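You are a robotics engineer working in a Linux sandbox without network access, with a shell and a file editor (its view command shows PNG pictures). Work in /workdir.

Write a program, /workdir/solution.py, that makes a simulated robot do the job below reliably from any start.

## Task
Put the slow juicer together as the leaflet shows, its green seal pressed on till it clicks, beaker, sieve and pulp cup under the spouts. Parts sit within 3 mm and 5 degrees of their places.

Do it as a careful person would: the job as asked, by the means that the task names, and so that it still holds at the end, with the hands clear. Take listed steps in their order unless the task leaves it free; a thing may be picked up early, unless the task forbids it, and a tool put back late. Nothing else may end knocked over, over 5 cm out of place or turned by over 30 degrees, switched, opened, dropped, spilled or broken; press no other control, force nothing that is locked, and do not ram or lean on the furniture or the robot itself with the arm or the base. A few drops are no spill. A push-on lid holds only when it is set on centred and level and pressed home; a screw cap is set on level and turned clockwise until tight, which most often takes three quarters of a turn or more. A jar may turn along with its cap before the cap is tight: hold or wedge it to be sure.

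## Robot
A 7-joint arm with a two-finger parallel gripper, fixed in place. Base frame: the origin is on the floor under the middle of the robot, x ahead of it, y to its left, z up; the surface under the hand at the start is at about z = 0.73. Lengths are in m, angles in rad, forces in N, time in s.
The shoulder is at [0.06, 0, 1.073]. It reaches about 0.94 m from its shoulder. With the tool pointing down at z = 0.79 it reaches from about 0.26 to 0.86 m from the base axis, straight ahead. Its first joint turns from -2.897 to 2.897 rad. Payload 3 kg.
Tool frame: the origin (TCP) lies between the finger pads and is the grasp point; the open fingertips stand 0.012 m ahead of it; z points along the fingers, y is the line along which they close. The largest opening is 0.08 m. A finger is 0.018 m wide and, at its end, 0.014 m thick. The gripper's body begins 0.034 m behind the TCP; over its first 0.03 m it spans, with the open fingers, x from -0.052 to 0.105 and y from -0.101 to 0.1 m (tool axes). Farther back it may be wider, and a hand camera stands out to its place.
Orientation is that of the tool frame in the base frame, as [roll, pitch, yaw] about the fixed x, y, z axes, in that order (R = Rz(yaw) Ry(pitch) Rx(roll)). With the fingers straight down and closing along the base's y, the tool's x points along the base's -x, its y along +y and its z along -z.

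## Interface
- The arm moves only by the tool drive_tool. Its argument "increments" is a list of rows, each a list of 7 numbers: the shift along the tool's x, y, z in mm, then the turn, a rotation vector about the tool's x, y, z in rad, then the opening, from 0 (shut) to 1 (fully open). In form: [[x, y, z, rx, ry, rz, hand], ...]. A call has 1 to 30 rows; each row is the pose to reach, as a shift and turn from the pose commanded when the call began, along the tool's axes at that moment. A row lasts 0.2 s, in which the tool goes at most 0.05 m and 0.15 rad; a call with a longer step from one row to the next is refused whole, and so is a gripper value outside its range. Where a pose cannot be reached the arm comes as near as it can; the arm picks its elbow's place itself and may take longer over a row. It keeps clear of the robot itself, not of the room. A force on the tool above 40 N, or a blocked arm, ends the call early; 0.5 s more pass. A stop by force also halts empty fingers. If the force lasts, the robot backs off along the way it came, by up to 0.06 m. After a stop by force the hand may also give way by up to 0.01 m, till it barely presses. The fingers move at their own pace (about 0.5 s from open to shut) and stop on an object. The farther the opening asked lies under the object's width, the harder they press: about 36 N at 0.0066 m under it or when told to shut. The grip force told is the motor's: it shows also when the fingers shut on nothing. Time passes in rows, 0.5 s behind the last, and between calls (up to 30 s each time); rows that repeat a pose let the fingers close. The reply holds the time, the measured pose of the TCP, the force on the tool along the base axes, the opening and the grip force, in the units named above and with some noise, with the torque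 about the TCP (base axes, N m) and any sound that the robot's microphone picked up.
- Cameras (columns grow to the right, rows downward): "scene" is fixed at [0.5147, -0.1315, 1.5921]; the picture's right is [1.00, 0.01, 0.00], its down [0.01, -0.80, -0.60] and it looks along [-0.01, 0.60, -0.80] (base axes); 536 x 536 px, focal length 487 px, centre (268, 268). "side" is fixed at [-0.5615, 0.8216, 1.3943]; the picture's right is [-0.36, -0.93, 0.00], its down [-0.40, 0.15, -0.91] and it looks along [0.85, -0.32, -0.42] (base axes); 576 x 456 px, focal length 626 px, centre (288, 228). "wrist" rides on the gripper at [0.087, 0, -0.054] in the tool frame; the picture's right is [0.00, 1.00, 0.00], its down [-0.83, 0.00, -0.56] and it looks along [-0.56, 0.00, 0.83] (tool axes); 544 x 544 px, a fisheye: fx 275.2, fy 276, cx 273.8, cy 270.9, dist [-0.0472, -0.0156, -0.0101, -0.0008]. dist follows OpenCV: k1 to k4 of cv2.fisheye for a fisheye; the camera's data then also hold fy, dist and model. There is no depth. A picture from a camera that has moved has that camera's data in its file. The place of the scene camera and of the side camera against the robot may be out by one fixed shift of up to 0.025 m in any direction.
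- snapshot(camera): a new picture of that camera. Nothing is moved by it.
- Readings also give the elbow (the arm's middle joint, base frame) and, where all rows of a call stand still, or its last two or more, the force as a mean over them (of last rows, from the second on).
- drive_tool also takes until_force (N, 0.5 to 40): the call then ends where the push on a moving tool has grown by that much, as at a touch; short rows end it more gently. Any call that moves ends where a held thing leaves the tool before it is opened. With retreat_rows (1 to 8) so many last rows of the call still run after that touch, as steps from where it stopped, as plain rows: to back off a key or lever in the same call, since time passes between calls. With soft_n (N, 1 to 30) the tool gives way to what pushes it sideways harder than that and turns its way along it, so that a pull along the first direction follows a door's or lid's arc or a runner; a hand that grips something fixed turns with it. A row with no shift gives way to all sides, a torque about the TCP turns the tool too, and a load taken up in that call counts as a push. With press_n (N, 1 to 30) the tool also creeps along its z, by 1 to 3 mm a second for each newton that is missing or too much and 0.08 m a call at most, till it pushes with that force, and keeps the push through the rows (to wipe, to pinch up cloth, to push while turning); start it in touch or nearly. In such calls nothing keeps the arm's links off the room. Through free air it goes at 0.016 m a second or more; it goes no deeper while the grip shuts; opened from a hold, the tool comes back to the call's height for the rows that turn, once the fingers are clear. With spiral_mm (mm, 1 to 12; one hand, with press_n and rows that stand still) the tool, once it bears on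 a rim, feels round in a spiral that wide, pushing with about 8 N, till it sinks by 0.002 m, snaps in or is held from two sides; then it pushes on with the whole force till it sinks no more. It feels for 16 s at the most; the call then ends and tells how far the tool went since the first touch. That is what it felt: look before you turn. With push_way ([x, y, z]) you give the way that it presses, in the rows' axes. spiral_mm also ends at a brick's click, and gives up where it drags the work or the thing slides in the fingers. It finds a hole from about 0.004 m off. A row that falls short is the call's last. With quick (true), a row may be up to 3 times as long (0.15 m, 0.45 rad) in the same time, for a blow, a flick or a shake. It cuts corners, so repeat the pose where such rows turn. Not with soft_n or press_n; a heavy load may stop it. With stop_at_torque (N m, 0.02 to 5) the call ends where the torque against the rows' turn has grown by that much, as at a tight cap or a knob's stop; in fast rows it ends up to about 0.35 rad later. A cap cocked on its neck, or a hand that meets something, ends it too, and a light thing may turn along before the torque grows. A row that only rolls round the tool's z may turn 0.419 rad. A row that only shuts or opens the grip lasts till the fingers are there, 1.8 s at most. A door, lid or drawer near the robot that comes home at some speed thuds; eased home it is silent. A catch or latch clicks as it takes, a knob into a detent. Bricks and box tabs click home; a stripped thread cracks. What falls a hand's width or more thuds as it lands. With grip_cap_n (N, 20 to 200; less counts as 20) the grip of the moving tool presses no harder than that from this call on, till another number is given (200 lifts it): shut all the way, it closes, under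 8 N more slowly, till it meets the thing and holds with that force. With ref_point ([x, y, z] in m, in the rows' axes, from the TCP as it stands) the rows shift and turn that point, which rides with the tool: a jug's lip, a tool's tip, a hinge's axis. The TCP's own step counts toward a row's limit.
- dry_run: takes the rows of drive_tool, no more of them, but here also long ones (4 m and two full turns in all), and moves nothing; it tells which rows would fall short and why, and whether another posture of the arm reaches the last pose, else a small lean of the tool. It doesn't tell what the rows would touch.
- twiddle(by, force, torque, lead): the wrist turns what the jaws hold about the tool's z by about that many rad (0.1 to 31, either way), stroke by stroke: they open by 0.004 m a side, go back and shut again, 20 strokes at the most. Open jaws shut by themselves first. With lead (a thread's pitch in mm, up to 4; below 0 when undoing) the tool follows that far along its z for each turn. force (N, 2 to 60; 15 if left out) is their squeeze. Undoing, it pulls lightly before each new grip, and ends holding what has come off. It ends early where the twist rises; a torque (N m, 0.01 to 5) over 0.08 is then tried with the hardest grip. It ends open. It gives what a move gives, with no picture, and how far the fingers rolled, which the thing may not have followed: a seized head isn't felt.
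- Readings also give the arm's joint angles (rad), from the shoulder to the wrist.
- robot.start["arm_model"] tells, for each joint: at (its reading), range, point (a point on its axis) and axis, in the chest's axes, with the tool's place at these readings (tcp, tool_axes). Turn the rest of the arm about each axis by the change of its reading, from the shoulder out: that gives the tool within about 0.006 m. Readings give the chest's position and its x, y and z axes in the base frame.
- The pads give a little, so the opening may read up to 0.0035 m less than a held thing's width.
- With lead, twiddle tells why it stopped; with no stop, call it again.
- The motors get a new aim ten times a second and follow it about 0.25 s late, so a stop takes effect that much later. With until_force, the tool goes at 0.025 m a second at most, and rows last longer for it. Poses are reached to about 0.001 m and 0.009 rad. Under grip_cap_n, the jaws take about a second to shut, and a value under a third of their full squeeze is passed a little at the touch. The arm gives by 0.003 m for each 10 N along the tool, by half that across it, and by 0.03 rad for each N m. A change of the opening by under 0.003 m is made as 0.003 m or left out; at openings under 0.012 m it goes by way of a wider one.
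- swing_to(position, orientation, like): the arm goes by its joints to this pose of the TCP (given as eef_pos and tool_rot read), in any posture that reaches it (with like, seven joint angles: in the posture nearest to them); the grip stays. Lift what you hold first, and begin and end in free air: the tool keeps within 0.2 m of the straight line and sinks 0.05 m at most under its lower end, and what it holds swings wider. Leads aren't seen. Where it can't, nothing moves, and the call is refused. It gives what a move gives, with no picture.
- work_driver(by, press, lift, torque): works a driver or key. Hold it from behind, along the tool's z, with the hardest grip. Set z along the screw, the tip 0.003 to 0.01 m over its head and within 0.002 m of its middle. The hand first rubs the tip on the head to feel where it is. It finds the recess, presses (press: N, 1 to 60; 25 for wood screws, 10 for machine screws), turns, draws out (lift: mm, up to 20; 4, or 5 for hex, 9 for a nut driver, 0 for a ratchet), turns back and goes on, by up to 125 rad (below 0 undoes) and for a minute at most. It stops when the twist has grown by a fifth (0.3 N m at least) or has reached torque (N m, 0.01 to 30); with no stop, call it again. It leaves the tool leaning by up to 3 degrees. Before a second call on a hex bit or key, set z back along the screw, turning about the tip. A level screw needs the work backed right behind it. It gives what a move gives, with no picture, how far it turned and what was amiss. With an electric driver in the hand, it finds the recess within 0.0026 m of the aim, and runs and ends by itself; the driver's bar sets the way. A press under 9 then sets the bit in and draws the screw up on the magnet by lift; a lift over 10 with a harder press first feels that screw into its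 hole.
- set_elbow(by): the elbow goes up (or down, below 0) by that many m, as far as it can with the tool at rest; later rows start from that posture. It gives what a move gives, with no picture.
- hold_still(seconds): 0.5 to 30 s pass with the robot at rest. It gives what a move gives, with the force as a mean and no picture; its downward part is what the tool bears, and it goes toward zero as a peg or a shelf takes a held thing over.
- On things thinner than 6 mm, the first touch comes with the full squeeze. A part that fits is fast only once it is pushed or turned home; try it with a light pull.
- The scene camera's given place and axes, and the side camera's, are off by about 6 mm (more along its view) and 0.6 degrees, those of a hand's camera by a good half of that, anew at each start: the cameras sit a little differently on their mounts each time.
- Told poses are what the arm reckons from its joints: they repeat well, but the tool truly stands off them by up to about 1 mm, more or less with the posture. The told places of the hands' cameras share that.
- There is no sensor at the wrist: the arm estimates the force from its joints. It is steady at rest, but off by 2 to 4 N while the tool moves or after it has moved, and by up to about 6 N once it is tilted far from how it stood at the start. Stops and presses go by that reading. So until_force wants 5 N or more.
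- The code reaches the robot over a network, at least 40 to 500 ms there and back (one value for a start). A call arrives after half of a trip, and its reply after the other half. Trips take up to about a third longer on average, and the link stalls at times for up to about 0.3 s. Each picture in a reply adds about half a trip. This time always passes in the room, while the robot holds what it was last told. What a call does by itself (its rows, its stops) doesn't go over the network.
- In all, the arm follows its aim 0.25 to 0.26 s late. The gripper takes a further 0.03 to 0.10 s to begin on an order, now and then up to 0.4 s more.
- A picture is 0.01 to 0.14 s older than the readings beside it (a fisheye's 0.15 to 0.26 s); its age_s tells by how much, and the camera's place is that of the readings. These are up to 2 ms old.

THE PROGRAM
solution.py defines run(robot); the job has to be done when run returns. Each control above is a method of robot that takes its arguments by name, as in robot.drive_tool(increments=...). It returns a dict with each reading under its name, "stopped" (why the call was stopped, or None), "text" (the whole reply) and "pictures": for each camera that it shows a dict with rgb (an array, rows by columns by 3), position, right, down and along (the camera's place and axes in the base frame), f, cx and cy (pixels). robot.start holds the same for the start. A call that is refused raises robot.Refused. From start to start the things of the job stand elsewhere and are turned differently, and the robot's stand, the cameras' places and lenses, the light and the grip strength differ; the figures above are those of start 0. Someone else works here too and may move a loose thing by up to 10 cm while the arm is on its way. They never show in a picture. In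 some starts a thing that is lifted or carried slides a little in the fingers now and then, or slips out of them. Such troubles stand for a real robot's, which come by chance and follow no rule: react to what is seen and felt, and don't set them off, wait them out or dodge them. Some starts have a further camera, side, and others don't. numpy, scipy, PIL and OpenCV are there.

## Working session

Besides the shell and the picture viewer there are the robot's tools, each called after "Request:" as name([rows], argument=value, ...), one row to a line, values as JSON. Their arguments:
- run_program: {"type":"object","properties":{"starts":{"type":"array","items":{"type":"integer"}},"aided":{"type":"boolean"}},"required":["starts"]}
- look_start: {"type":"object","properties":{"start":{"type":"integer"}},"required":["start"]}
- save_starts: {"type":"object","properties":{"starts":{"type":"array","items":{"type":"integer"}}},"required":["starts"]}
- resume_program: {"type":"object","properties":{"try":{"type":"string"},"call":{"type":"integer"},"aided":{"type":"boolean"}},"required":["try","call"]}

Start 0 reads:
time: 0.0
eef_pos: [0.2068, 0.465, 1.0495]
tool_rot: [3.141, 0.0, -3.141]
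contact_force: [0.2, -0.2, 0.0]
torque: [0.03, 0.02, 0.0]
grip_width: 0.08
grip_force: 0.0
joint angles: [1.262, -0.154, 0.002, 2.304, 0.0, 0.991, 1.265]
elbow: [0.07, 0.0312, 1.3979]
chest position: [0.0001, -0.0, 1.0732]
chest axes: [[1.0, 0.0, 0.0], [0.0, 1.0, 0.0], [0.0, 0.0, 1.0]]
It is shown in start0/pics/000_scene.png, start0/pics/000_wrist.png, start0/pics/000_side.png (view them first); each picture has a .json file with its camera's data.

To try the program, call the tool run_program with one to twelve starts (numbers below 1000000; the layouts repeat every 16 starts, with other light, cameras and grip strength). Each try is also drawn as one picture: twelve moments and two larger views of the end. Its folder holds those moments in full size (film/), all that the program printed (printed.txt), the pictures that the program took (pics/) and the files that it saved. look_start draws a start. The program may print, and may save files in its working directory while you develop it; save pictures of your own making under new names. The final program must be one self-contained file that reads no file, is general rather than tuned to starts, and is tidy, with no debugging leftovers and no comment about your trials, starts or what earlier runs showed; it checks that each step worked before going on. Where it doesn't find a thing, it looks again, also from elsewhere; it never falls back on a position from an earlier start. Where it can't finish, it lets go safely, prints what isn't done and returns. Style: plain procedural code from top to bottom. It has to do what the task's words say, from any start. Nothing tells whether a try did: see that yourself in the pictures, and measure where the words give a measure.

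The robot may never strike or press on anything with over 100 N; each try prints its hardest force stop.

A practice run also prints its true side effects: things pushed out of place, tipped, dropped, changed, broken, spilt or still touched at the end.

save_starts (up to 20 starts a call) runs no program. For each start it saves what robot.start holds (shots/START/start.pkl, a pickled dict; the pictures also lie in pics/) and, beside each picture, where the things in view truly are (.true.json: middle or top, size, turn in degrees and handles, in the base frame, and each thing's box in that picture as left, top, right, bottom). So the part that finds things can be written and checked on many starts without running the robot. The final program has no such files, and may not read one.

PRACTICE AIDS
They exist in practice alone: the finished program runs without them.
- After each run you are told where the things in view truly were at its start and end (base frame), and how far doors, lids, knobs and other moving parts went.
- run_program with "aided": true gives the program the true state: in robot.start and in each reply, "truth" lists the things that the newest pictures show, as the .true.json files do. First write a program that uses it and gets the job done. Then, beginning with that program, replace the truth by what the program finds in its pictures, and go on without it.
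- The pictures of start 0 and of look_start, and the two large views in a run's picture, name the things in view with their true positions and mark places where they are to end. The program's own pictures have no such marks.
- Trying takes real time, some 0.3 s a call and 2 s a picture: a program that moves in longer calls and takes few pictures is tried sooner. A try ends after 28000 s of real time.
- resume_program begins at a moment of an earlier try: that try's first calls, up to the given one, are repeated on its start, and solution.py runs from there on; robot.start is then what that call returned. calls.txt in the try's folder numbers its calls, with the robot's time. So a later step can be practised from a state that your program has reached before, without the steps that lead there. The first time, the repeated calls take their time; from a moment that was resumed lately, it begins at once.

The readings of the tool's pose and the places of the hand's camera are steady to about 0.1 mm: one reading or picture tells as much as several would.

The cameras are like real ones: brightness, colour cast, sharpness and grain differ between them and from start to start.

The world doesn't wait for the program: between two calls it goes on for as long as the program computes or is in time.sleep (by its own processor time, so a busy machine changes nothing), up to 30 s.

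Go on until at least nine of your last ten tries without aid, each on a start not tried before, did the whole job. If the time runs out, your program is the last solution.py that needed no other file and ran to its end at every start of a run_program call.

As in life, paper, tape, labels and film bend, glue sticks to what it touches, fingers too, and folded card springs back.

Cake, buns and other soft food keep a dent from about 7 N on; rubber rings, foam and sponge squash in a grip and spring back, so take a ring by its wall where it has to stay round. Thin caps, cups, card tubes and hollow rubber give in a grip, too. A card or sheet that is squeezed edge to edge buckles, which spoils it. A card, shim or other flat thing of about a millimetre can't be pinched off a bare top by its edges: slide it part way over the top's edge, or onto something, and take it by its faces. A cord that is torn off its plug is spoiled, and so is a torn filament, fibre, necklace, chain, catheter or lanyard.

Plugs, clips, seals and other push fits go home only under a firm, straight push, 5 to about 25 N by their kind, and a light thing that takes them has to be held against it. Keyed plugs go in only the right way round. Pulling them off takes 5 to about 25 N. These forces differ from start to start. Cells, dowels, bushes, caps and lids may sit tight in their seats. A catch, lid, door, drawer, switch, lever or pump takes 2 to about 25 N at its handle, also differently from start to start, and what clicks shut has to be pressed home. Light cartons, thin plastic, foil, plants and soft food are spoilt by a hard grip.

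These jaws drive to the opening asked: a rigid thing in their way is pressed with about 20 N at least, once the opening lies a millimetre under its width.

```bash
cd /workdir; ls -laR . | head -50; cat start0/pics/*.json; nproc; free -g; python3 -V; pip list 2>/dev/null
```

```text
.:
total 16
drwxr-xr-x  4 agent agent 4096 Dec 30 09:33 .
drwxr-xr-x 22 root  root  4096 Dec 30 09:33 ..
drwxr-xr-x  2 agent agent 4096 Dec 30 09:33 pics
drwxr-xr-x  3 agent agent 4096 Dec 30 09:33 start0

./pics:
total 8
drwxr-xr-x 2 agent agent 4096 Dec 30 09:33 .
drwxr-xr-x 4 agent agent 4096 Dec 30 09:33 ..

./start0:
total 12
drwxr-xr-x 3 agent agent 4096 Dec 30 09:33 .
drwxr-xr-x 4 agent agent 4096 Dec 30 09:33 ..
drwxr-xr-x 2 agent agent 4096 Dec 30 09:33 pics

./start0/pics:
total 1400
drwxr-xr-x 2 agent agent   4096 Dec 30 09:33 .
drwxr-xr-x 3 agent agent   4096 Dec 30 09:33 ..
-rw-r--r-- 1 agent agent    195 Jan  1  1970 000_scene.json
-rw-r--r-- 1 agent agent 505880 Jan  1  1970 000_scene.png
-rw-r--r-- 1 agent agent    200 Jan  1  1970 000_side.json
-rw-r--r-- 1 agent agent 431977 Jan  1  1970 000_side.png
-rw-r--r-- 1 agent agent    275 Jan  1  1970 000_wrist.json
-rw-r--r-- 1 agent agent 469646 Jan  1  1970 000_wrist.png
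{"position": [0.5147, -0.1315, 1.5921], "right": [1.0, 0.0093, 0.0], "down": [0.0074, -0.7989, -0.6015], "along": [-0.0056, 0.6015, -0.7989], "f": 487.3, "cx": 268.0, "cy": 268.0, "age_s": 0.078}{"position": [-0.5615, 0.8216, 1.3943], "right": [-0.3585, -0.9335, 0.0], "down": [-0.3965, 0.1523, -0.9053], "along": [0.8451, -0.3246, -0.4247], "f": 626.4, "cx": 288.0, "cy": 228.0, "age_s": 0.106}{"position": [0.1191, 0.4644, 1.1026], "right": [-0.0005, 1.0, 0.0011], "down": [0.8269, -0.0002, 0.5624], "along": [0.5624, 0.0012, -0.8269], "f": 275.2, "cx": 273.8, "cy": 270.9, "fy": 276.0, "dist": [-0.0472, -0.0156, -0.0101, -0.0008], "model": "fisheye", "age_s": 0.245}2
               total        used        free      shared  buff/cache   available
Mem:               3           0           3           0           0           3
Swap:              0           0           0
Python 3.13.15
```

View /workdir/start0/pics/000_scene.png

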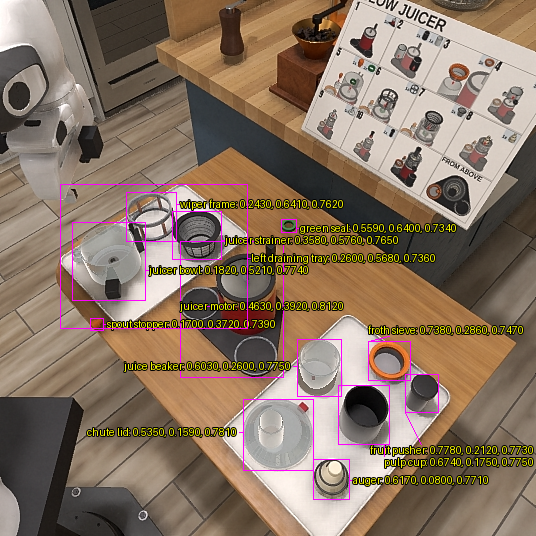

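View /workdir/start0/pics/000_wrist.png

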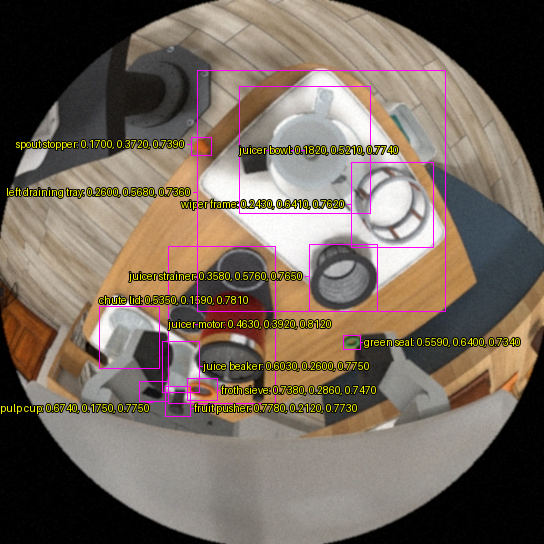

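View /workdir/start0/pics/000_side.png

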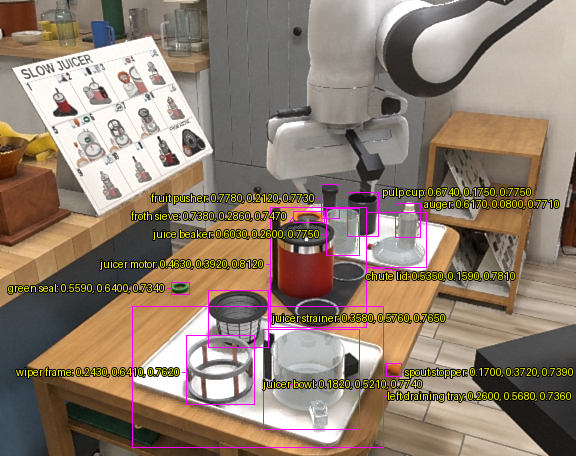

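Request:
save_starts(starts=[0,1,2,3,4,5,6,7,8,9,10,11,12,13,14,15])

```text
shots/0: start.pkl, pics/000_scene.true.json, pics/000_wrist.true.json, pics/000_side.true.json
shots/1: start.pkl, pics/000_scene.true.json, pics/000_wrist.true.json, pics/000_side.true.json
shots/2: start.pkl, pics/000_scene.true.json, pics/000_wrist.true.json, pics/000_side.true.json
shots/3: start.pkl, pics/000_scene.true.json, pics/000_wrist.true.json, pics/000_side.true.json
shots/4: start.pkl, pics/000_scene.true.json, pics/000_wrist.true.json, pics/000_side.true.json
shots/5: start.pkl, pics/000_scene.true.json, pics/000_wrist.true.json, pics/000_side.true.json
shots/6: start.pkl, pics/000_scene.true.json, pics/000_wrist.true.json, pics/000_side.true.json
shots/7: start.pkl, pics/000_scene.true.json, pics/000_wrist.true.json, pics/000_side.true.json
shots/8: start.pkl, pics/000_scene.true.json, pics/000_wrist.true.json, pics/000_side.true.json
shots/9: start.pkl, pics/000_scene.true.json, pics/000_wrist.true.json, pics/000_side.true.json
shots/10: start.pkl, pics/000_scene.true.json, pics/000_wrist.true.json, pics/000_side.true.json
shots/11: start.pkl, pics/000_scene.true.json, pics/000_wrist.true.json, pics/000_side.true.json
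shots/12: start.pkl, pics/000_scene.true.json, pics/000_wrist.true.json, pics/000_side.true.json
shots/13: start.pkl, pics/000_scene.true.json, pics/000_wrist.true.json, pics/000_side.true.json
shots/14: start.pkl, pics/000_scene.true.json, pics/000_wrist.true.json, pics/000_side.true.json
shots/15: start.pkl, pics/000_scene.true.json, pics/000_wrist.true.json, pics/000_side.true.json
```

```bash
cd /workdir; ls -R shots | head -40; python3 -c "import cv2, scipy, numpy, PIL; print(cv2.__version__, scipy.__version__, numpy.__version__, PIL.__version__)"; python3 -c "import matplotlib" ; python3 -c "import torch"; python3 -c "import sklearn"; which gcc g++ cc
```

```text
shots:
0
1
10
11
12
13
14
15
2
3
4
5
6
7
8
9

shots/0:
pics
start.pkl

shots/0/pics:
000_scene.json
000_scene.png
000_scene.true.json
000_side.json
000_side.png
000_side.true.json
000_wrist.json
000_wrist.png
000_wrist.true.json

shots/1:
pics
start.pkl

shots/1/pics:
000_scene.json
000_scene.png
4.12.0 1.16.1 2.3.5 12.3.0Traceback (most recent call last):
  File "<string>", line 1, in <module>
    import matplotlib
ModuleNotFoundError: No module named 'matplotlib'
Traceback (most recent call last):
  File "<string>", line 1, in <module>
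    import torch
ModuleNotFoundError: No module named 'torch'
Traceback (most recent call last):
  File "<string>", line 1, in <module>
    import sklearn
ModuleNotFoundError: No module named 'sklearn'
which: no gcc in (/usr/local/sbin:/usr/local/bin:/usr/sbin:/usr/bin:/sbin:/bin)
which: no g++ in (/usr/local/sbin:/usr/local/bin:/usr/sbin:/usr/bin:/sbin:/bin)
which: no cc in (/usr/local/sbin:/usr/local/bin:/usr/sbin:/usr/bin:/sbin:/bin)
```

```bash
cd /workdir; cat shots/0/pics/000_scene.true.json; echo; python3 -c "
import pickle,pprint
d=pickle.load(open('shots/0/start.pkl','rb'))
for k,v in d.items():
    if k=='pictures':
        for c,p in v.items(): print(c,{a:(b if a!='rgb' else b.shape) for a,b in p.items()})
    else: print(k,':',v)
"
python3 -c "
from PIL import Image
ims=[Image.open(f'shots/{i}/pics/000_scene.png') for i in range(16)]
print([i.size for i in ims])
for k in range(4):
    W=Image.new('RGB',(1072,1072))
    for j in range(4): W.paste(ims[4*k+j],((j%2)*536,(j//2)*536))
    W.save(f'/tmp/sc{k}.png')
"
```

```text
{"time_s": 0.0, "things": [{"name": "juicer motor", "centre": [0.463, 0.392, 0.812], "size": [0.249, 0.171, 0.165], "yaw": -45.0, "tilt": 0, "foot_top_z": [0.73, 0.895], "box": [180, 241, 283, 377]}, {"name": "juicer bowl", "centre": [0.182, 0.521, 0.774], "size": [0.163, 0.134, 0.08], "yaw": -45.0, "tilt": 0, "foot_top_z": [0.734, 0.814], "box": [72, 222, 145, 300]}, {"name": "wiper frame", "centre": [0.243, 0.641, 0.762], "size": [0.104, 0.104, 0.056], "yaw": -45.0, "tilt": 0, "foot_top_z": [0.734, 0.79], "box": [126, 192, 176, 241]}, {"name": "juicer strainer", "centre": [0.358, 0.576, 0.765], "size": [0.104, 0.104, 0.062], "yaw": -45.0, "tilt": 0, "foot_top_z": [0.734, 0.795], "box": [172, 211, 221, 259]}, {"name": "auger", "centre":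 [0.617, 0.08, 0.771], "size": [0.058, 0.058, 0.075], "yaw": -28.0, "tilt": 0, "foot_top_z": [0.734, 0.809], "box": [313, 459, 349, 499]}, {"name": "chute lid", "centre": [0.535, 0.159, 0.781], "size": [0.12, 0.131, 0.095], "yaw": -45.0, "tilt": 0, "foot_top_z": [0.734, 0.829], "box": [243, 399, 313, 470]}, {"name": "fruit pusher", "centre": [0.778, 0.212, 0.773], "size": [0.044, 0.044, 0.078], "yaw": -45.0, "tilt": 0, "foot_top_z": [0.734, 0.812], "box": [405, 374, 438, 412]}, {"name": "spout stopper", "centre": [0.17, 0.372, 0.739], "size": [0.018, 0.018, 0.022], "yaw": -41.0, "tilt": 90, "foot_top_z": [0.726, 0.751], "box": [90, 318, 103, 330]}, {"name": "juice beaker", "centre": [0.603, 0.26, 0.775], "size": [0.072, 0.072, 0.082], "yaw": -45.0, "tilt": 0, "foot_top_z": [0.734, 0.816], "box": [297, 339, 341, 396]}, {"name": "pulp cup", "centre": [0.674, 0.175, 0.775], "size": [0.072, 0.072, 0.082], "yaw": -45.0, "tilt": 0, "foot_top_z": [0.734, 0.816], "box": [338, 385, 389, 444]}, {"name": "froth sieve", "centre": [0.738, 0.286, 0.747], "size": [0.074, 0.072, 0.026], "yaw": -118.0, "tilt": 0, "foot_top_z": [0.734, 0.76], "box": [368, 341, 410, 380]}, {"name": "green seal", "centre": [0.559, 0.64, 0.734], "size": [0.034, 0.032, 0.009], "yaw": -107.0, "tilt": 0, "foot_top_z": [0.73, 0.739], "box": [281, 219, 296, 232]}, {"name": "left draining tray", "centre": [0.26, 0.568, 0.736], "size": [0.25, 0.35, 0.012], "yaw": -45.0, "tilt": 0, "foot_top_z": [0.73, 0.742], "box": [60, 184, 247, 328]}]}
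stopped : None
text : time: 0.0
eef_pos: [0.2068, 0.465, 1.0495]
tool_rot: [3.141, 0.0, -3.141]
contact_force: [0.2, -0.2, 0.0]
torque: [0.03, 0.02, 0.0]
grip_width: 0.08
grip_force: 0.0
joint angles: [1.262, -0.154, 0.002, 2.304, 0.0, 0.991, 1.265]
elbow: [0.07, 0.0312, 1.3979]
chest position: [0.0001, -0.0, 1.0732]
chest axes: [[1.0, 0.0, 0.0], [0.0, 1.0, 0.0], [0.0, 0.0, 1.0]]
time : 0.0
eef_pos : [0.2068, 0.465, 1.0495]
tool_rot : [3.141, 0.0, -3.141]
contact_force : [0.2, -0.2, 0.0]
torque : [0.03, 0.02, 0.0]
grip_width : 0.08
grip_force : 0.0
joint angles : [1.262, -0.154, 0.002, 2.304, 0.0, 0.991, 1.265]
elbow : [0.07, 0.0312, 1.3979]
chest position : [0.0001, -0.0, 1.0732]
chest axes : [[1.0, 0.0, 0.0], [0.0, 1.0, 0.0], [0.0, 0.0, 1.0]]
scene {'position': array([ 0.5147, -0.1315,  1.5921]), 'right': array([1.    , 0.0093, 0.    ]), 'down': array([ 0.0074, -0.7989, -0.6015]), 'along': array([-0.0056,  0.6015, -0.7989]), 'f': 487.3, 'cx': 268.0, 'cy': 268.0, 'age_s': 0.078, 'rgb': (536, 536, 3)}
wrist {'position': array([0.1191, 0.4644, 1.1026]), 'right': array([-5.0e-04,  1.0e+00,  1.1e-03]), 'down': array([ 8.269e-01, -2.000e-04,  5.624e-01]), 'along': array([ 0.5624,  0.0012, -0.8269]), 'f': 275.2, 'cx': 273.8, 'cy': 270.9, 'fy': 276.0, 'dist': array([-0.0472, -0.0156, -0.0101, -0.0008]), 'model': 'fisheye', 'age_s': 0.245, 'rgb': (544, 544, 3)}
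side {'position': array([-0.5615,  0.8216,  1.3943]), 'right': array([-0.3585, -0.9335,  0.    ]), 'down': array([-0.3965,  0.1523, -0.9053]), 'along': array([ 0.8451, -0.3246, -0.4247]), 'f': 626.4, 'cx': 288.0, 'cy': 228.0, 'age_s': 0.106, 'rgb': (456, 576, 3)}
arm_model : {'at': [1.26275, -0.15429, 0.00244, 2.30453, 0.00017, 0.99187, 1.26536], 'range': [[-2.86234, 2.86234], [-1.72788, 1.72788], [-2.86234, 2.86234], [0.10472, 3.03687], [-2.86234, 2.86234], [-0.57596, 3.12414], [-3.64774, 2.07694]], 'point': [[0.06, 0.0, 0.0], [0.06, 0.0, 0.0], [0.0453, -0.0463, 0.3122], [0.0698, 0.0314, 0.3249], [0.1802, 0.3809, 0.1837], [0.1802, 0.3809, 0.1837], [0.2067, 0.4648, 0.0767]], 'axis': [[0.0, 0.0, 1.0], [-0.9529, 0.3033, 0.0], [-0.0466, -0.1465, 0.9881], [-0.9536, 0.301, -0.0004], [0.2521, 0.798, -0.5475], [-0.9536, 0.3011, -0.0002], [0.0001, -0.0004, -1.0]], 'slides': [False, False, False, False, False, False, False], 'tcp': [0.2067, 0.4648, -0.0233], 'tool_axes': [[-1.0, 0.0005, -0.0001], [0.0005, 1.0, -0.0004], [0.0001, -0.0004, -1.0]]}
[(536, 536), (536, 536), (536, 536), (536, 536), (536, 536), (536, 536), (536, 536), (536, 536), (536, 536), (536, 536), (536, 536), (536, 536), (536, 536), (536, 536), (536, 536), (536, 536)]
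```

View /tmp/sc0.png

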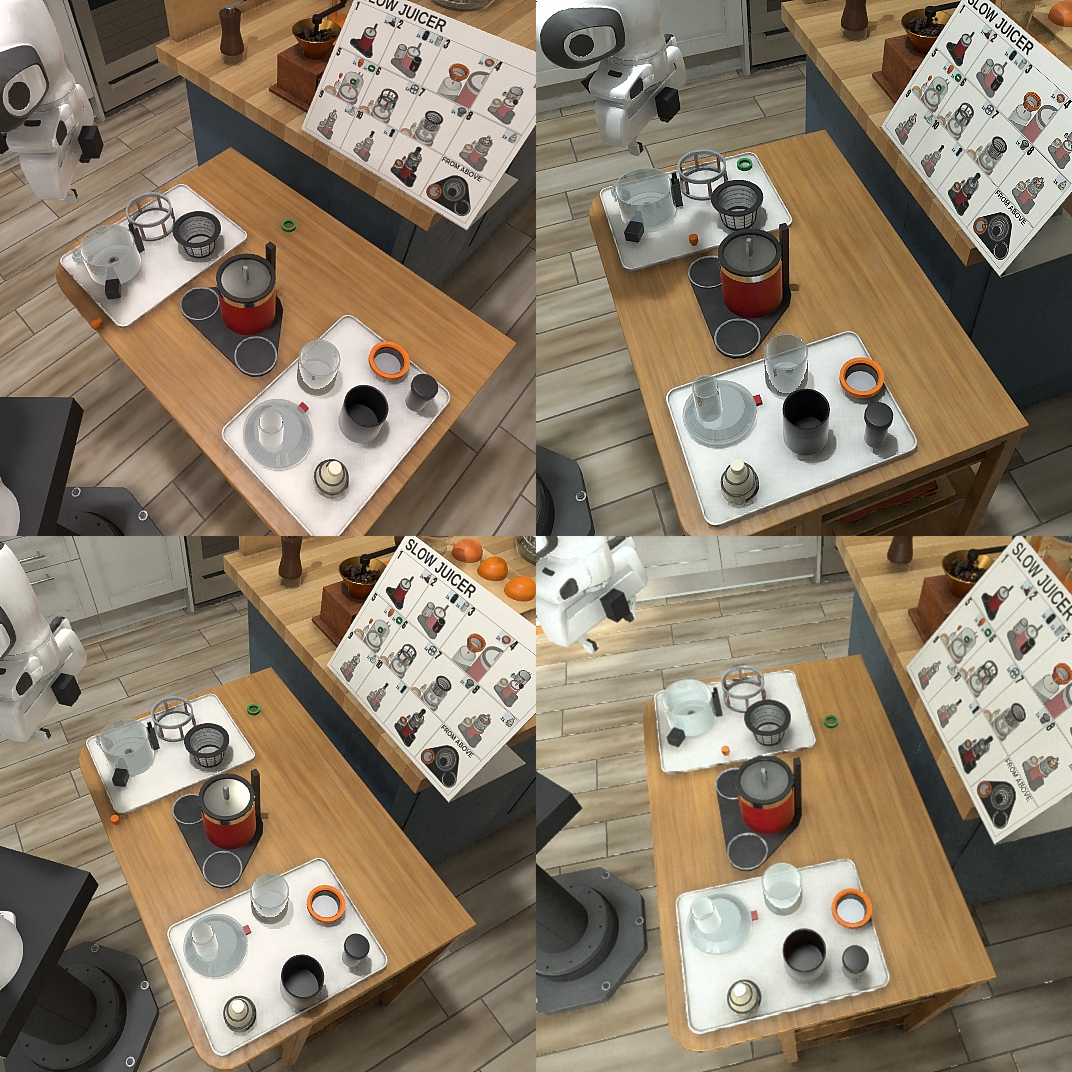

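View /tmp/sc1.png

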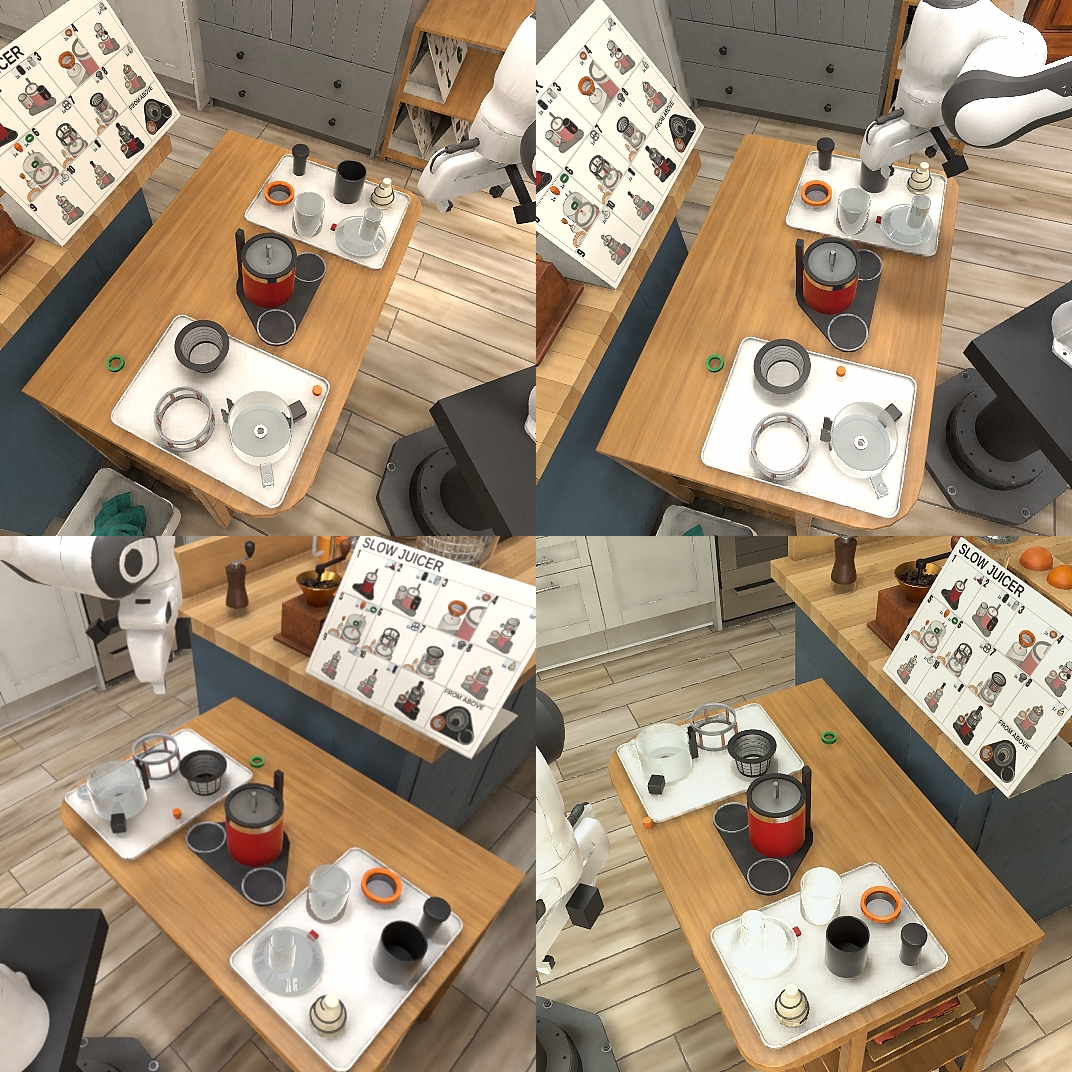

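View /tmp/sc2.png

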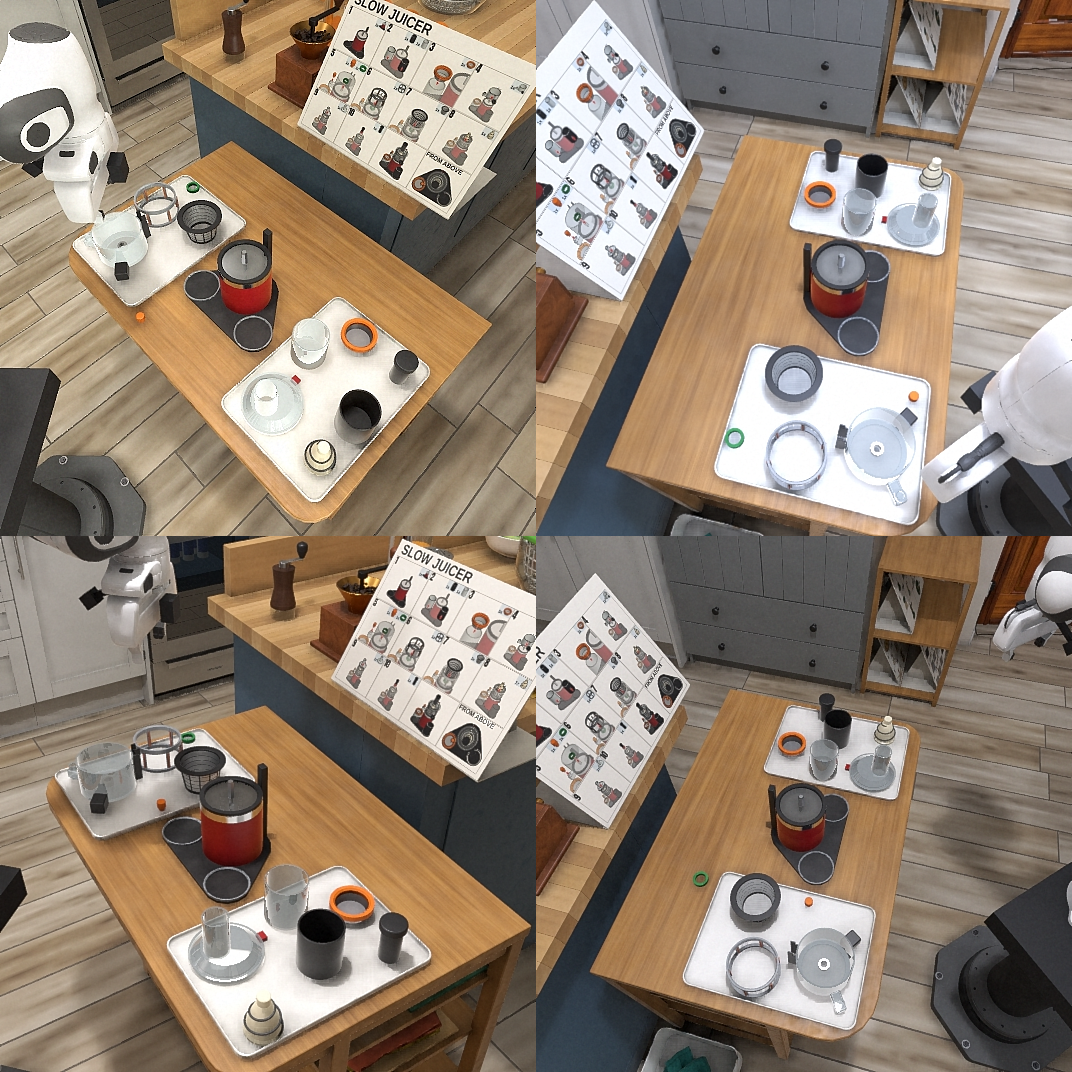

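View /tmp/sc3.png

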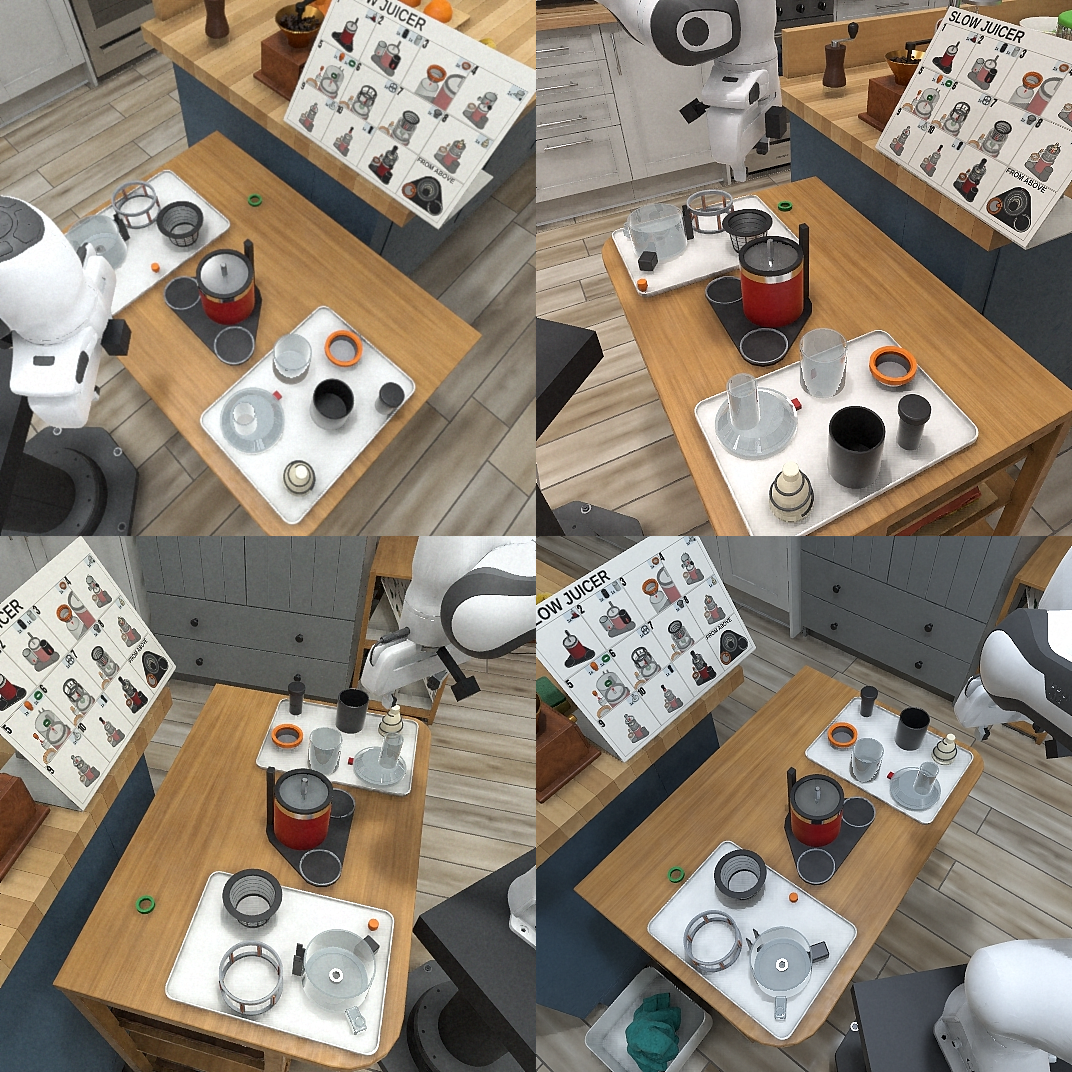

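```bash
cd /workdir; python3 -c "
import json,pickle,glob,numpy as np
for i in range(16):
    T={}
    for f in glob.glob(f'shots/{i}/pics/*.true.json'):
        for t in json.load(open(f))['things']: T[t['name']]=t
    d=pickle.load(open(f'shots/{i}/start.pkl','rb'))
    m=T['juicer motor']; a=np.radians(m['yaw']); R=np.array([[np.cos(a),np.sin(a)],[-np.sin(a),np.cos(a)]])
    print(i,'eef',d['eef_pos'],d['tool_rot'],'motor',m['centre'],m['size'],m['yaw'],m['foot_top_z'],d['chest position'])
    print('   ',' | '.join('%s %d,%d %d %d'%(n.split()[-1],*(R@(np.array(t['centre'][:2])-m['centre'][:2])*1000),t['yaw']-m['yaw'],t['tilt']) for n,t in sorted(T.items()) if n!='juicer motor'))
"
```

```text
0 eef [0.2068, 0.465, 1.0495] [3.141, 0.0, -3.141] motor [0.463, 0.392, 0.812] [0.249, 0.171, 0.165] -45.0 [0.73, 0.895] [0.0001, -0.0, 1.0732]
    auger 329,-111 17 0 | lid 215,-113 0 0 | sieve 269,119 -73 0 | pusher 350,95 0 0 | seal -107,243 -62 0 | beaker 192,5 0 0 | bowl -289,-107 0 0 | strainer -204,55 0 0 | tray -267,-19 0 0 | cup 302,-4 0 0 | stopper -193,-221 4 90 | frame -331,20 0 0
1 eef [0.3652, 0.4247, 1.0479] [3.141, 0.0, -3.142] motor [0.534, 0.392, 0.812] [0.249, 0.171, 0.165] -45.0 [0.73, 0.895] [-0.0001, -0.0001, 1.0729]
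    auger 345,-129 0 0 | lid 215,-113 0 0 | sieve 248,118 190 0 | pusher 350,95 0 0 | seal -358,120 -33 0 | beaker 192,5 0 0 | bowl -289,-107 0 0 | strainer -204,55 0 0 | tray -268,-19 0 0 | cup 302,-4 0 0 | stopper -170,-50 0 0 | frame -332,19 0 0
2 eef [0.1322, 0.3569, 1.0512] [-3.14, -0.002, -3.141] motor [0.392, 0.392, 0.812] [0.249, 0.171, 0.165] -45.0 [0.73, 0.895] [-0.0001, 0.0, 1.0729]
    auger 349,-137 -1 0 | lid 219,-118 -1 0 | sieve 252,98 -1 0 | pusher 359,87 -1 0 | seal -292,221 148 0 | beaker 200,2 -1 0 | bowl -289,-107 0 0 | strainer -204,55 0 0 | tray -267,-19 0 0 | cup 359,-21 214 0 | stopper -131,-200 -110 0 | frame -331,20 0 0
3 eef [0.2296, 0.4124, 1.0588] [-3.138, 0.002, -3.14] motor [0.534, 0.392, 0.812] [0.249, 0.171, 0.165] -45.0 [0.73, 0.895] [-0.0, -0.0002, 1.073]
    auger 354,-96 52 0 | lid 215,-113 0 0 | sieve 248,122 -125 0 | pusher 350,95 0 0 | seal -209,205 221 0 | beaker 192,5 0 0 | bowl -289,-107 0 0 | strainer -204,55 0 0 | tray -268,-19 0 0 | cup 318,16 178 0 | stopper -170,-50 0 0 | frame -332,19 0 0
4 eef [0.3609, 0.159, 1.0827] [-3.141, 0.0, -3.141] motor [0.498, 0.427, 0.812] [0.249, 0.171, 0.165] -45.0 [0.73, 0.895] [-0.0, -0.0001, 1.073]
    auger 345,-129 0 0 | lid 215,-113 0 0 | sieve 242,102 0 0 | pusher 350,95 0 0 | seal -294,209 -93 0 | beaker 193,6 0 0 | bowl -289,-107 0 0 | strainer -204,55 0 0 | cup 333,-43 -95 0 | stopper -174,-173 -48 0 | frame -332,21 0 0
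5 eef [0.4196, 0.2438, 1.0299] [3.14, 0.0, -3.14] motor [0.392, 0.392, 0.812] [0.249, 0.171, 0.165] -45.0 [0.73, 0.895] [-0.0, 0.0, 1.0729]
    auger 345,-129 0 0 | lid 215,-113 0 0 | sieve 242,102 0 0 | pusher 352,108 54 0 | seal -212,191 213 0 | beaker 192,5 0 0 | bowl -289,-107 0 0 | strainer -204,55 0 0 | cup 330,-20 -100 0 | tray 267,-19 0 0 | stopper -169,-49 0 0 | frame -331,20 0 0
6 eef [0.2886, 0.4659, 1.0771] [-3.141, 0.0, -3.141] motor [0.427, 0.357, 0.812] [0.249, 0.171, 0.165] -45.0 [0.73, 0.895] [-0.0001, -0.0002, 1.0732]
    auger 324,-144 84 0 | lid 217,-113 0 0 | sieve 243,102 0 0 | pusher 350,95 0 0 | seal -177,193 89 0 | beaker 193,5 0 0 | bowl -289,-106 0 0 | strainer -203,55 0 0 | tray -267,-19 0 0 | cup 346,2 217 0 | stopper -169,-49 0 0 | frame -331,20 0 0
7 eef [0.4603, -0.1044, 1.1059] [3.141, 0.002, 3.138] motor [0.534, 0.392, 0.812] [0.249, 0.171, 0.165] -45.0 [0.73, 0.895] [-0.0001, 0.0, 1.0728]
    auger 345,-129 0 0 | lid 215,-113 0 0 | sieve 242,102 0 0 | pusher 350,95 0 0 | seal -210,246 41 0 | beaker 192,5 0 0 | bowl -289,-107 0 0 | strainer -204,55 0 0 | cup 302,-4 0 0 | stopper -145,-203 139 0 | frame -332,19 0 0
8 eef [0.3063, 0.4107, 1.0272] [3.142, 0.0, -3.141] motor [0.534, 0.392, 0.812] [0.249, 0.171, 0.165] -45.0 [0.73, 0.895] [0.0001, 0.0001, 1.073]
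    auger 345,-129 0 0 | lid 215,-113 0 0 | sieve 242,102 0 0 | pusher 350,95 0 0 | seal -338,135 36 0 | beaker 192,5 0 0 | bowl -289,-107 0 0 | strainer -204,55 0 0 | tray -268,-19 0 0 | cup 348,-40 69 0 | stopper -108,-191 96 0 | frame -332,19 0 0
9 eef [0.1928, 0.3726, 1.0715] [3.142, 0.0, -3.142] motor [0.569, 0.286, 0.812] [0.249, 0.171, 0.165] -45.0 [0.73, 0.895] [0.0, -0.0002, 1.073]
    auger 357,-146 50 0 | lid 215,-113 0 0 | sieve 242,102 0 0 | pusher 350,95 0 0 | seal -325,135 -107 0 | beaker 193,4 0 0 | bowl -289,-107 0 0 | strainer -204,55 0 0 | tray -267,-19 0 0 | cup 302,-4 0 0 | stopper -183,-163 -31 0 | frame -331,20 0 0
10 eef [0.3549, 0.4329, 1.0937] [3.141, 0.0, 3.141] motor [0.498, 0.357, 0.812] [0.249, 0.171, 0.165] -45.0 [0.73, 0.895] [-0.0001, 0.0001, 1.0728]
    auger 361,-140 19 0 | lid 216,-114 0 0 | sieve 243,101 0 0 | pusher 350,95 0 0 | seal -370,108 107 0 | beaker 193,5 0 0 | bowl -289,-107 0 0 | strainer -203,55 0 0 | tray -267,-19 0 0 | cup 303,-4 0 0 | stopper -169,-49 0 0 | frame -331,20 0 0
11 eef [0.537, -0.0752, 1.0561] [-3.141, 0.0, 3.142] motor [0.534, 0.463, 0.812] [0.249, 0.171, 0.165] -45.0 [0.73, 0.895] [-0.0, 0.0002, 1.0731]
    auger 345,-129 0 0 | lid 216,-114 0 0 | sieve 243,101 0 0 | pusher 371,39 -87 0 | seal -175,197 34 0 | beaker 193,4 0 0 | bowl -289,-107 0 0 | strainer -203,55 0 0 | cup 303,-4 0 0 | stopper -170,-50 0 0 | frame -332,19 0 0
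12 eef [0.4092, 0.0835, 1.052] [-3.141, -0.002, 3.14] motor [0.534, 0.321, 0.812] [0.249, 0.171, 0.165] -45.0 [0.73, 0.895] [0.0, 0.0001, 1.073]
    auger 345,-129 0 0 | lid 215,-113 0 0 | sieve 242,102 0 0 | pusher 368,77 76 0 | seal -166,245 -98 0 | beaker 192,5 0 0 | bowl -289,-107 0 0 | strainer -204,55 0 0 | cup 302,-4 0 0 | tray 267,-19 0 0 | stopper -171,-49 0 0 | frame -333,20 0 0
13 eef [0.4067, 0.3846, 1.0221] [3.141, 0.0, -3.141] motor [0.427, 0.357, 0.812] [0.249, 0.171, 0.165] -45.0 [0.73, 0.895] [-0.0001, -0.0001, 1.0728]
    auger 346,-128 0 0 | lid 217,-113 0 0 | sieve 233,110 86 0 | pusher 346,57 -127 0 | seal -311,197 78 0 | beaker 193,5 0 0 | bowl -289,-106 0 0 | leaflet 28,444 -1 0 | strainer -203,55 0 0 | tray -267,-19 0 0 | cup 341,-31 -102 0 | tray 268,-19 0 0 | stopper -166,-181 218 0 | frame -331,20 0 0
14 eef [0.3894, 0.1297, 1.0547] [3.141, -0.002, 3.14] motor [0.427, 0.286, 0.812] [0.249, 0.171, 0.165] -45.0 [0.73, 0.895] [-0.0001, -0.0001, 1.073]
    auger 346,-128 0 0 | lid 216,-113 0 0 | sieve 243,103 0 0 | pusher 357,108 20 0 | seal -243,251 -102 0 | beaker 193,5 0 0 | bowl -289,-106 0 0 | strainer -204,55 0 0 | cup 345,-29 106 0 | tray 267,-19 0 0 | stopper -181,-158 19 0 | frame -331,20 0 0
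15 eef [0.419, -0.0532, 1.1128] [3.141, 0.0, -3.141] motor [0.498, 0.215, 0.812] [0.249, 0.171, 0.165] -45.0 [0.73, 0.895] [-0.0, 0.0, 1.0732]
    auger 345,-129 0 0 | lid 215,-113 0 0 | sieve 242,102 0 0 | pusher 356,101 -80 0 | seal -270,186 4 0 | beaker 193,6 0 0 | bowl -289,-107 0 0 | strainer -204,55 0 0 | cup 340,-33 175 0 | stopper -170,-48 0 0 | frame -332,21 0 0
```

Request:
look_start(start=13)

```text
time: 0.0
eef_pos: [0.4067, 0.3846, 1.0221]
tool_rot: [3.141, 0.0, -3.141]
contact_force: [-0.1, 0.1, 0.2]
torque: [0.0, 0.0, 0.0]
grip_width: 0.08
grip_force: 0.0
joint angles: [0.826, -0.033, 0.01, 2.241, 0.0, 0.934, 0.838]
elbow: [0.108, 0.0539, 1.3919]
chest position: [-0.0001, -0.0001, 1.0728]
chest axes: [[1.0, 0.0, 0.0], [0.0, 1.0, 0.0], [0.0, 0.0, 1.0]]
pictures: runs/002_start13/pics/000_scene.png, runs/002_start13/pics/000_wrist.png, runs/002_start13/pics/000_side.png
```

```bash
cd /workdir; python3 -c "
import json,glob
for f in glob.glob('shots/13/pics/*.true.json'):
    print(f)
    for t in json.load(open(f))['things']: 
        if 'scene' in f or 'leaf' in t['name']: print(t)
"; ls . pics
```

```text
shots/13/pics/000_wrist.true.json
{'name': 'juicer leaflet', 'centre': [0.761, 0.651, 1.033], 'size': [0.42, 0.193, 0.265], 'yaw': -46.0, 'tilt': 0, 'foot_top_z': [0.9, 1.165], 'box': [296, 312, 549, 501]}
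shots/13/pics/000_side.true.json
{'name': 'juicer leaflet', 'centre': [0.761, 0.651, 1.033], 'size': [0.42, 0.193, 0.265], 'yaw': -46.0, 'tilt': 0, 'foot_top_z': [0.9, 1.165], 'box': [11, 17, 242, 179]}
shots/13/pics/000_scene.true.json
{'name': 'juicer motor', 'centre': [0.427, 0.357, 0.812], 'size': [0.249, 0.171, 0.165], 'yaw': -45.0, 'tilt': 0, 'foot_top_z': [0.73, 0.895], 'box': [169, 223, 276, 367]}
{'name': 'juicer bowl', 'centre': [0.147, 0.486, 0.774], 'size': [0.163, 0.134, 0.08], 'yaw': -45.0, 'tilt': 0, 'foot_top_z': [0.734, 0.814], 'box': [87, 203, 158, 271]}
{'name': 'wiper frame', 'centre': [0.207, 0.606, 0.762], 'size': [0.104, 0.104, 0.056], 'yaw': -45.0, 'tilt': 0, 'foot_top_z': [0.734, 0.79], 'box': [151, 189, 198, 234]}
{'name': 'juicer strainer', 'centre': [0.322, 0.54, 0.765], 'size': [0.104, 0.104, 0.062], 'yaw': -45.0, 'tilt': 0, 'foot_top_z': [0.734, 0.795], 'box': [186, 209, 237, 254]}
{'name': 'auger', 'centre': [0.581, 0.021, 0.771], 'size': [0.058, 0.058, 0.075], 'yaw': -45.0, 'tilt': 0, 'foot_top_z': [0.734, 0.809], 'box': [233, 461, 278, 523]}
{'name': 'chute lid', 'centre': [0.5, 0.123, 0.781], 'size': [0.12, 0.131, 0.095], 'yaw': -45.0, 'tilt': 0, 'foot_top_z': [0.734, 0.829], 'box': [179, 373, 266, 460]}
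{'name': 'fruit pusher', 'centre': [0.713, 0.153, 0.773], 'size': [0.044, 0.044, 0.078], 'yaw': -172.0, 'tilt': 0, 'foot_top_z': [0.734, 0.812], 'box': [360, 394, 396, 450]}
{'name': 'spout stopper', 'centre': [0.181, 0.346, 0.745], 'size': [0.018, 0.018, 0.022], 'yaw': 173.0, 'tilt': 0, 'foot_top_z': [0.734, 0.756], 'box': [101, 279, 112, 292]}
{'name': 'juice beaker', 'centre': [0.568, 0.224, 0.775], 'size': [0.072, 0.072, 0.082], 'yaw': -45.0, 'tilt': 0, 'foot_top_z': [0.734, 0.816], 'box': [263, 328, 312, 399]}
{'name': 'pulp cup', 'centre': [0.646, 0.093, 0.775], 'size': [0.072, 0.072, 0.082], 'yaw': -147.0, 'tilt': 0, 'foot_top_z': [0.734, 0.816], 'box': [291, 406, 350, 489]}
{'name': 'froth sieve', 'centre': [0.67, 0.27, 0.747], 'size': [0.074, 0.072, 0.026], 'yaw': 41.0, 'tilt': 0, 'foot_top_z': [0.734, 0.76], 'box': [333, 346, 381, 387]}
{'name': 'green seal', 'centre': [0.346, 0.717, 0.734], 'size': [0.034, 0.032, 0.009], 'yaw': 33.0, 'tilt': 0, 'foot_top_z': [0.73, 0.739], 'box': [242, 201, 256, 212]}
{'name': 'left draining tray', 'centre': [0.224, 0.532, 0.736], 'size': [0.25, 0.35, 0.012], 'yaw': -45.0, 'tilt': 0, 'foot_top_z': [0.73, 0.742], 'box': [76, 195, 263, 297]}
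{'name': 'right draining tray', 'centre': [0.603, 0.153, 0.736], 'size': [0.25, 0.35, 0.012], 'yaw': -45.0, 'tilt': 0, 'foot_top_z': [0.73, 0.742], 'box': [158, 330, 442, 536]}
{'name': 'juicer leaflet', 'centre': [0.761, 0.651, 1.033], 'size': [0.42, 0.193, 0.265], 'yaw': -46.0, 'tilt': 0, 'foot_top_z': [0.9, 1.165], 'box': [339, 6, 536, 250]}
.:
pics
runs
shots
start0

pics:
```

View /workdir/runs/002_start13/pics/000_scene.png

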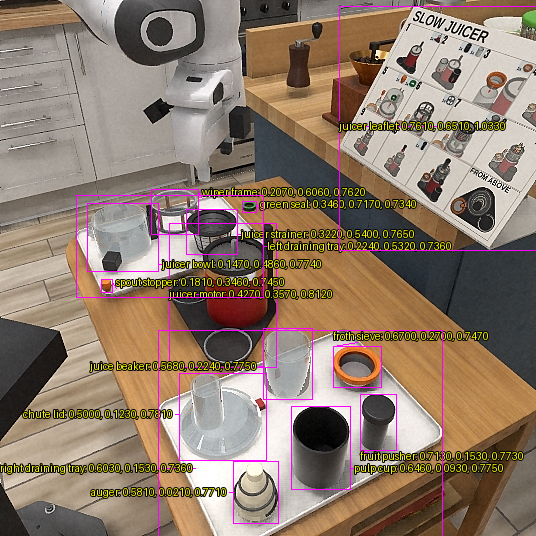

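```bash
cd /workdir; python3 -c "
from PIL import Image
im=Image.open('shots/6/pics/000_scene.png').crop((296,0,536,240)).resize((1200,1200),Image.LANCZOS); im.save('/tmp/a.png')
"
```

```text
(no output)
```

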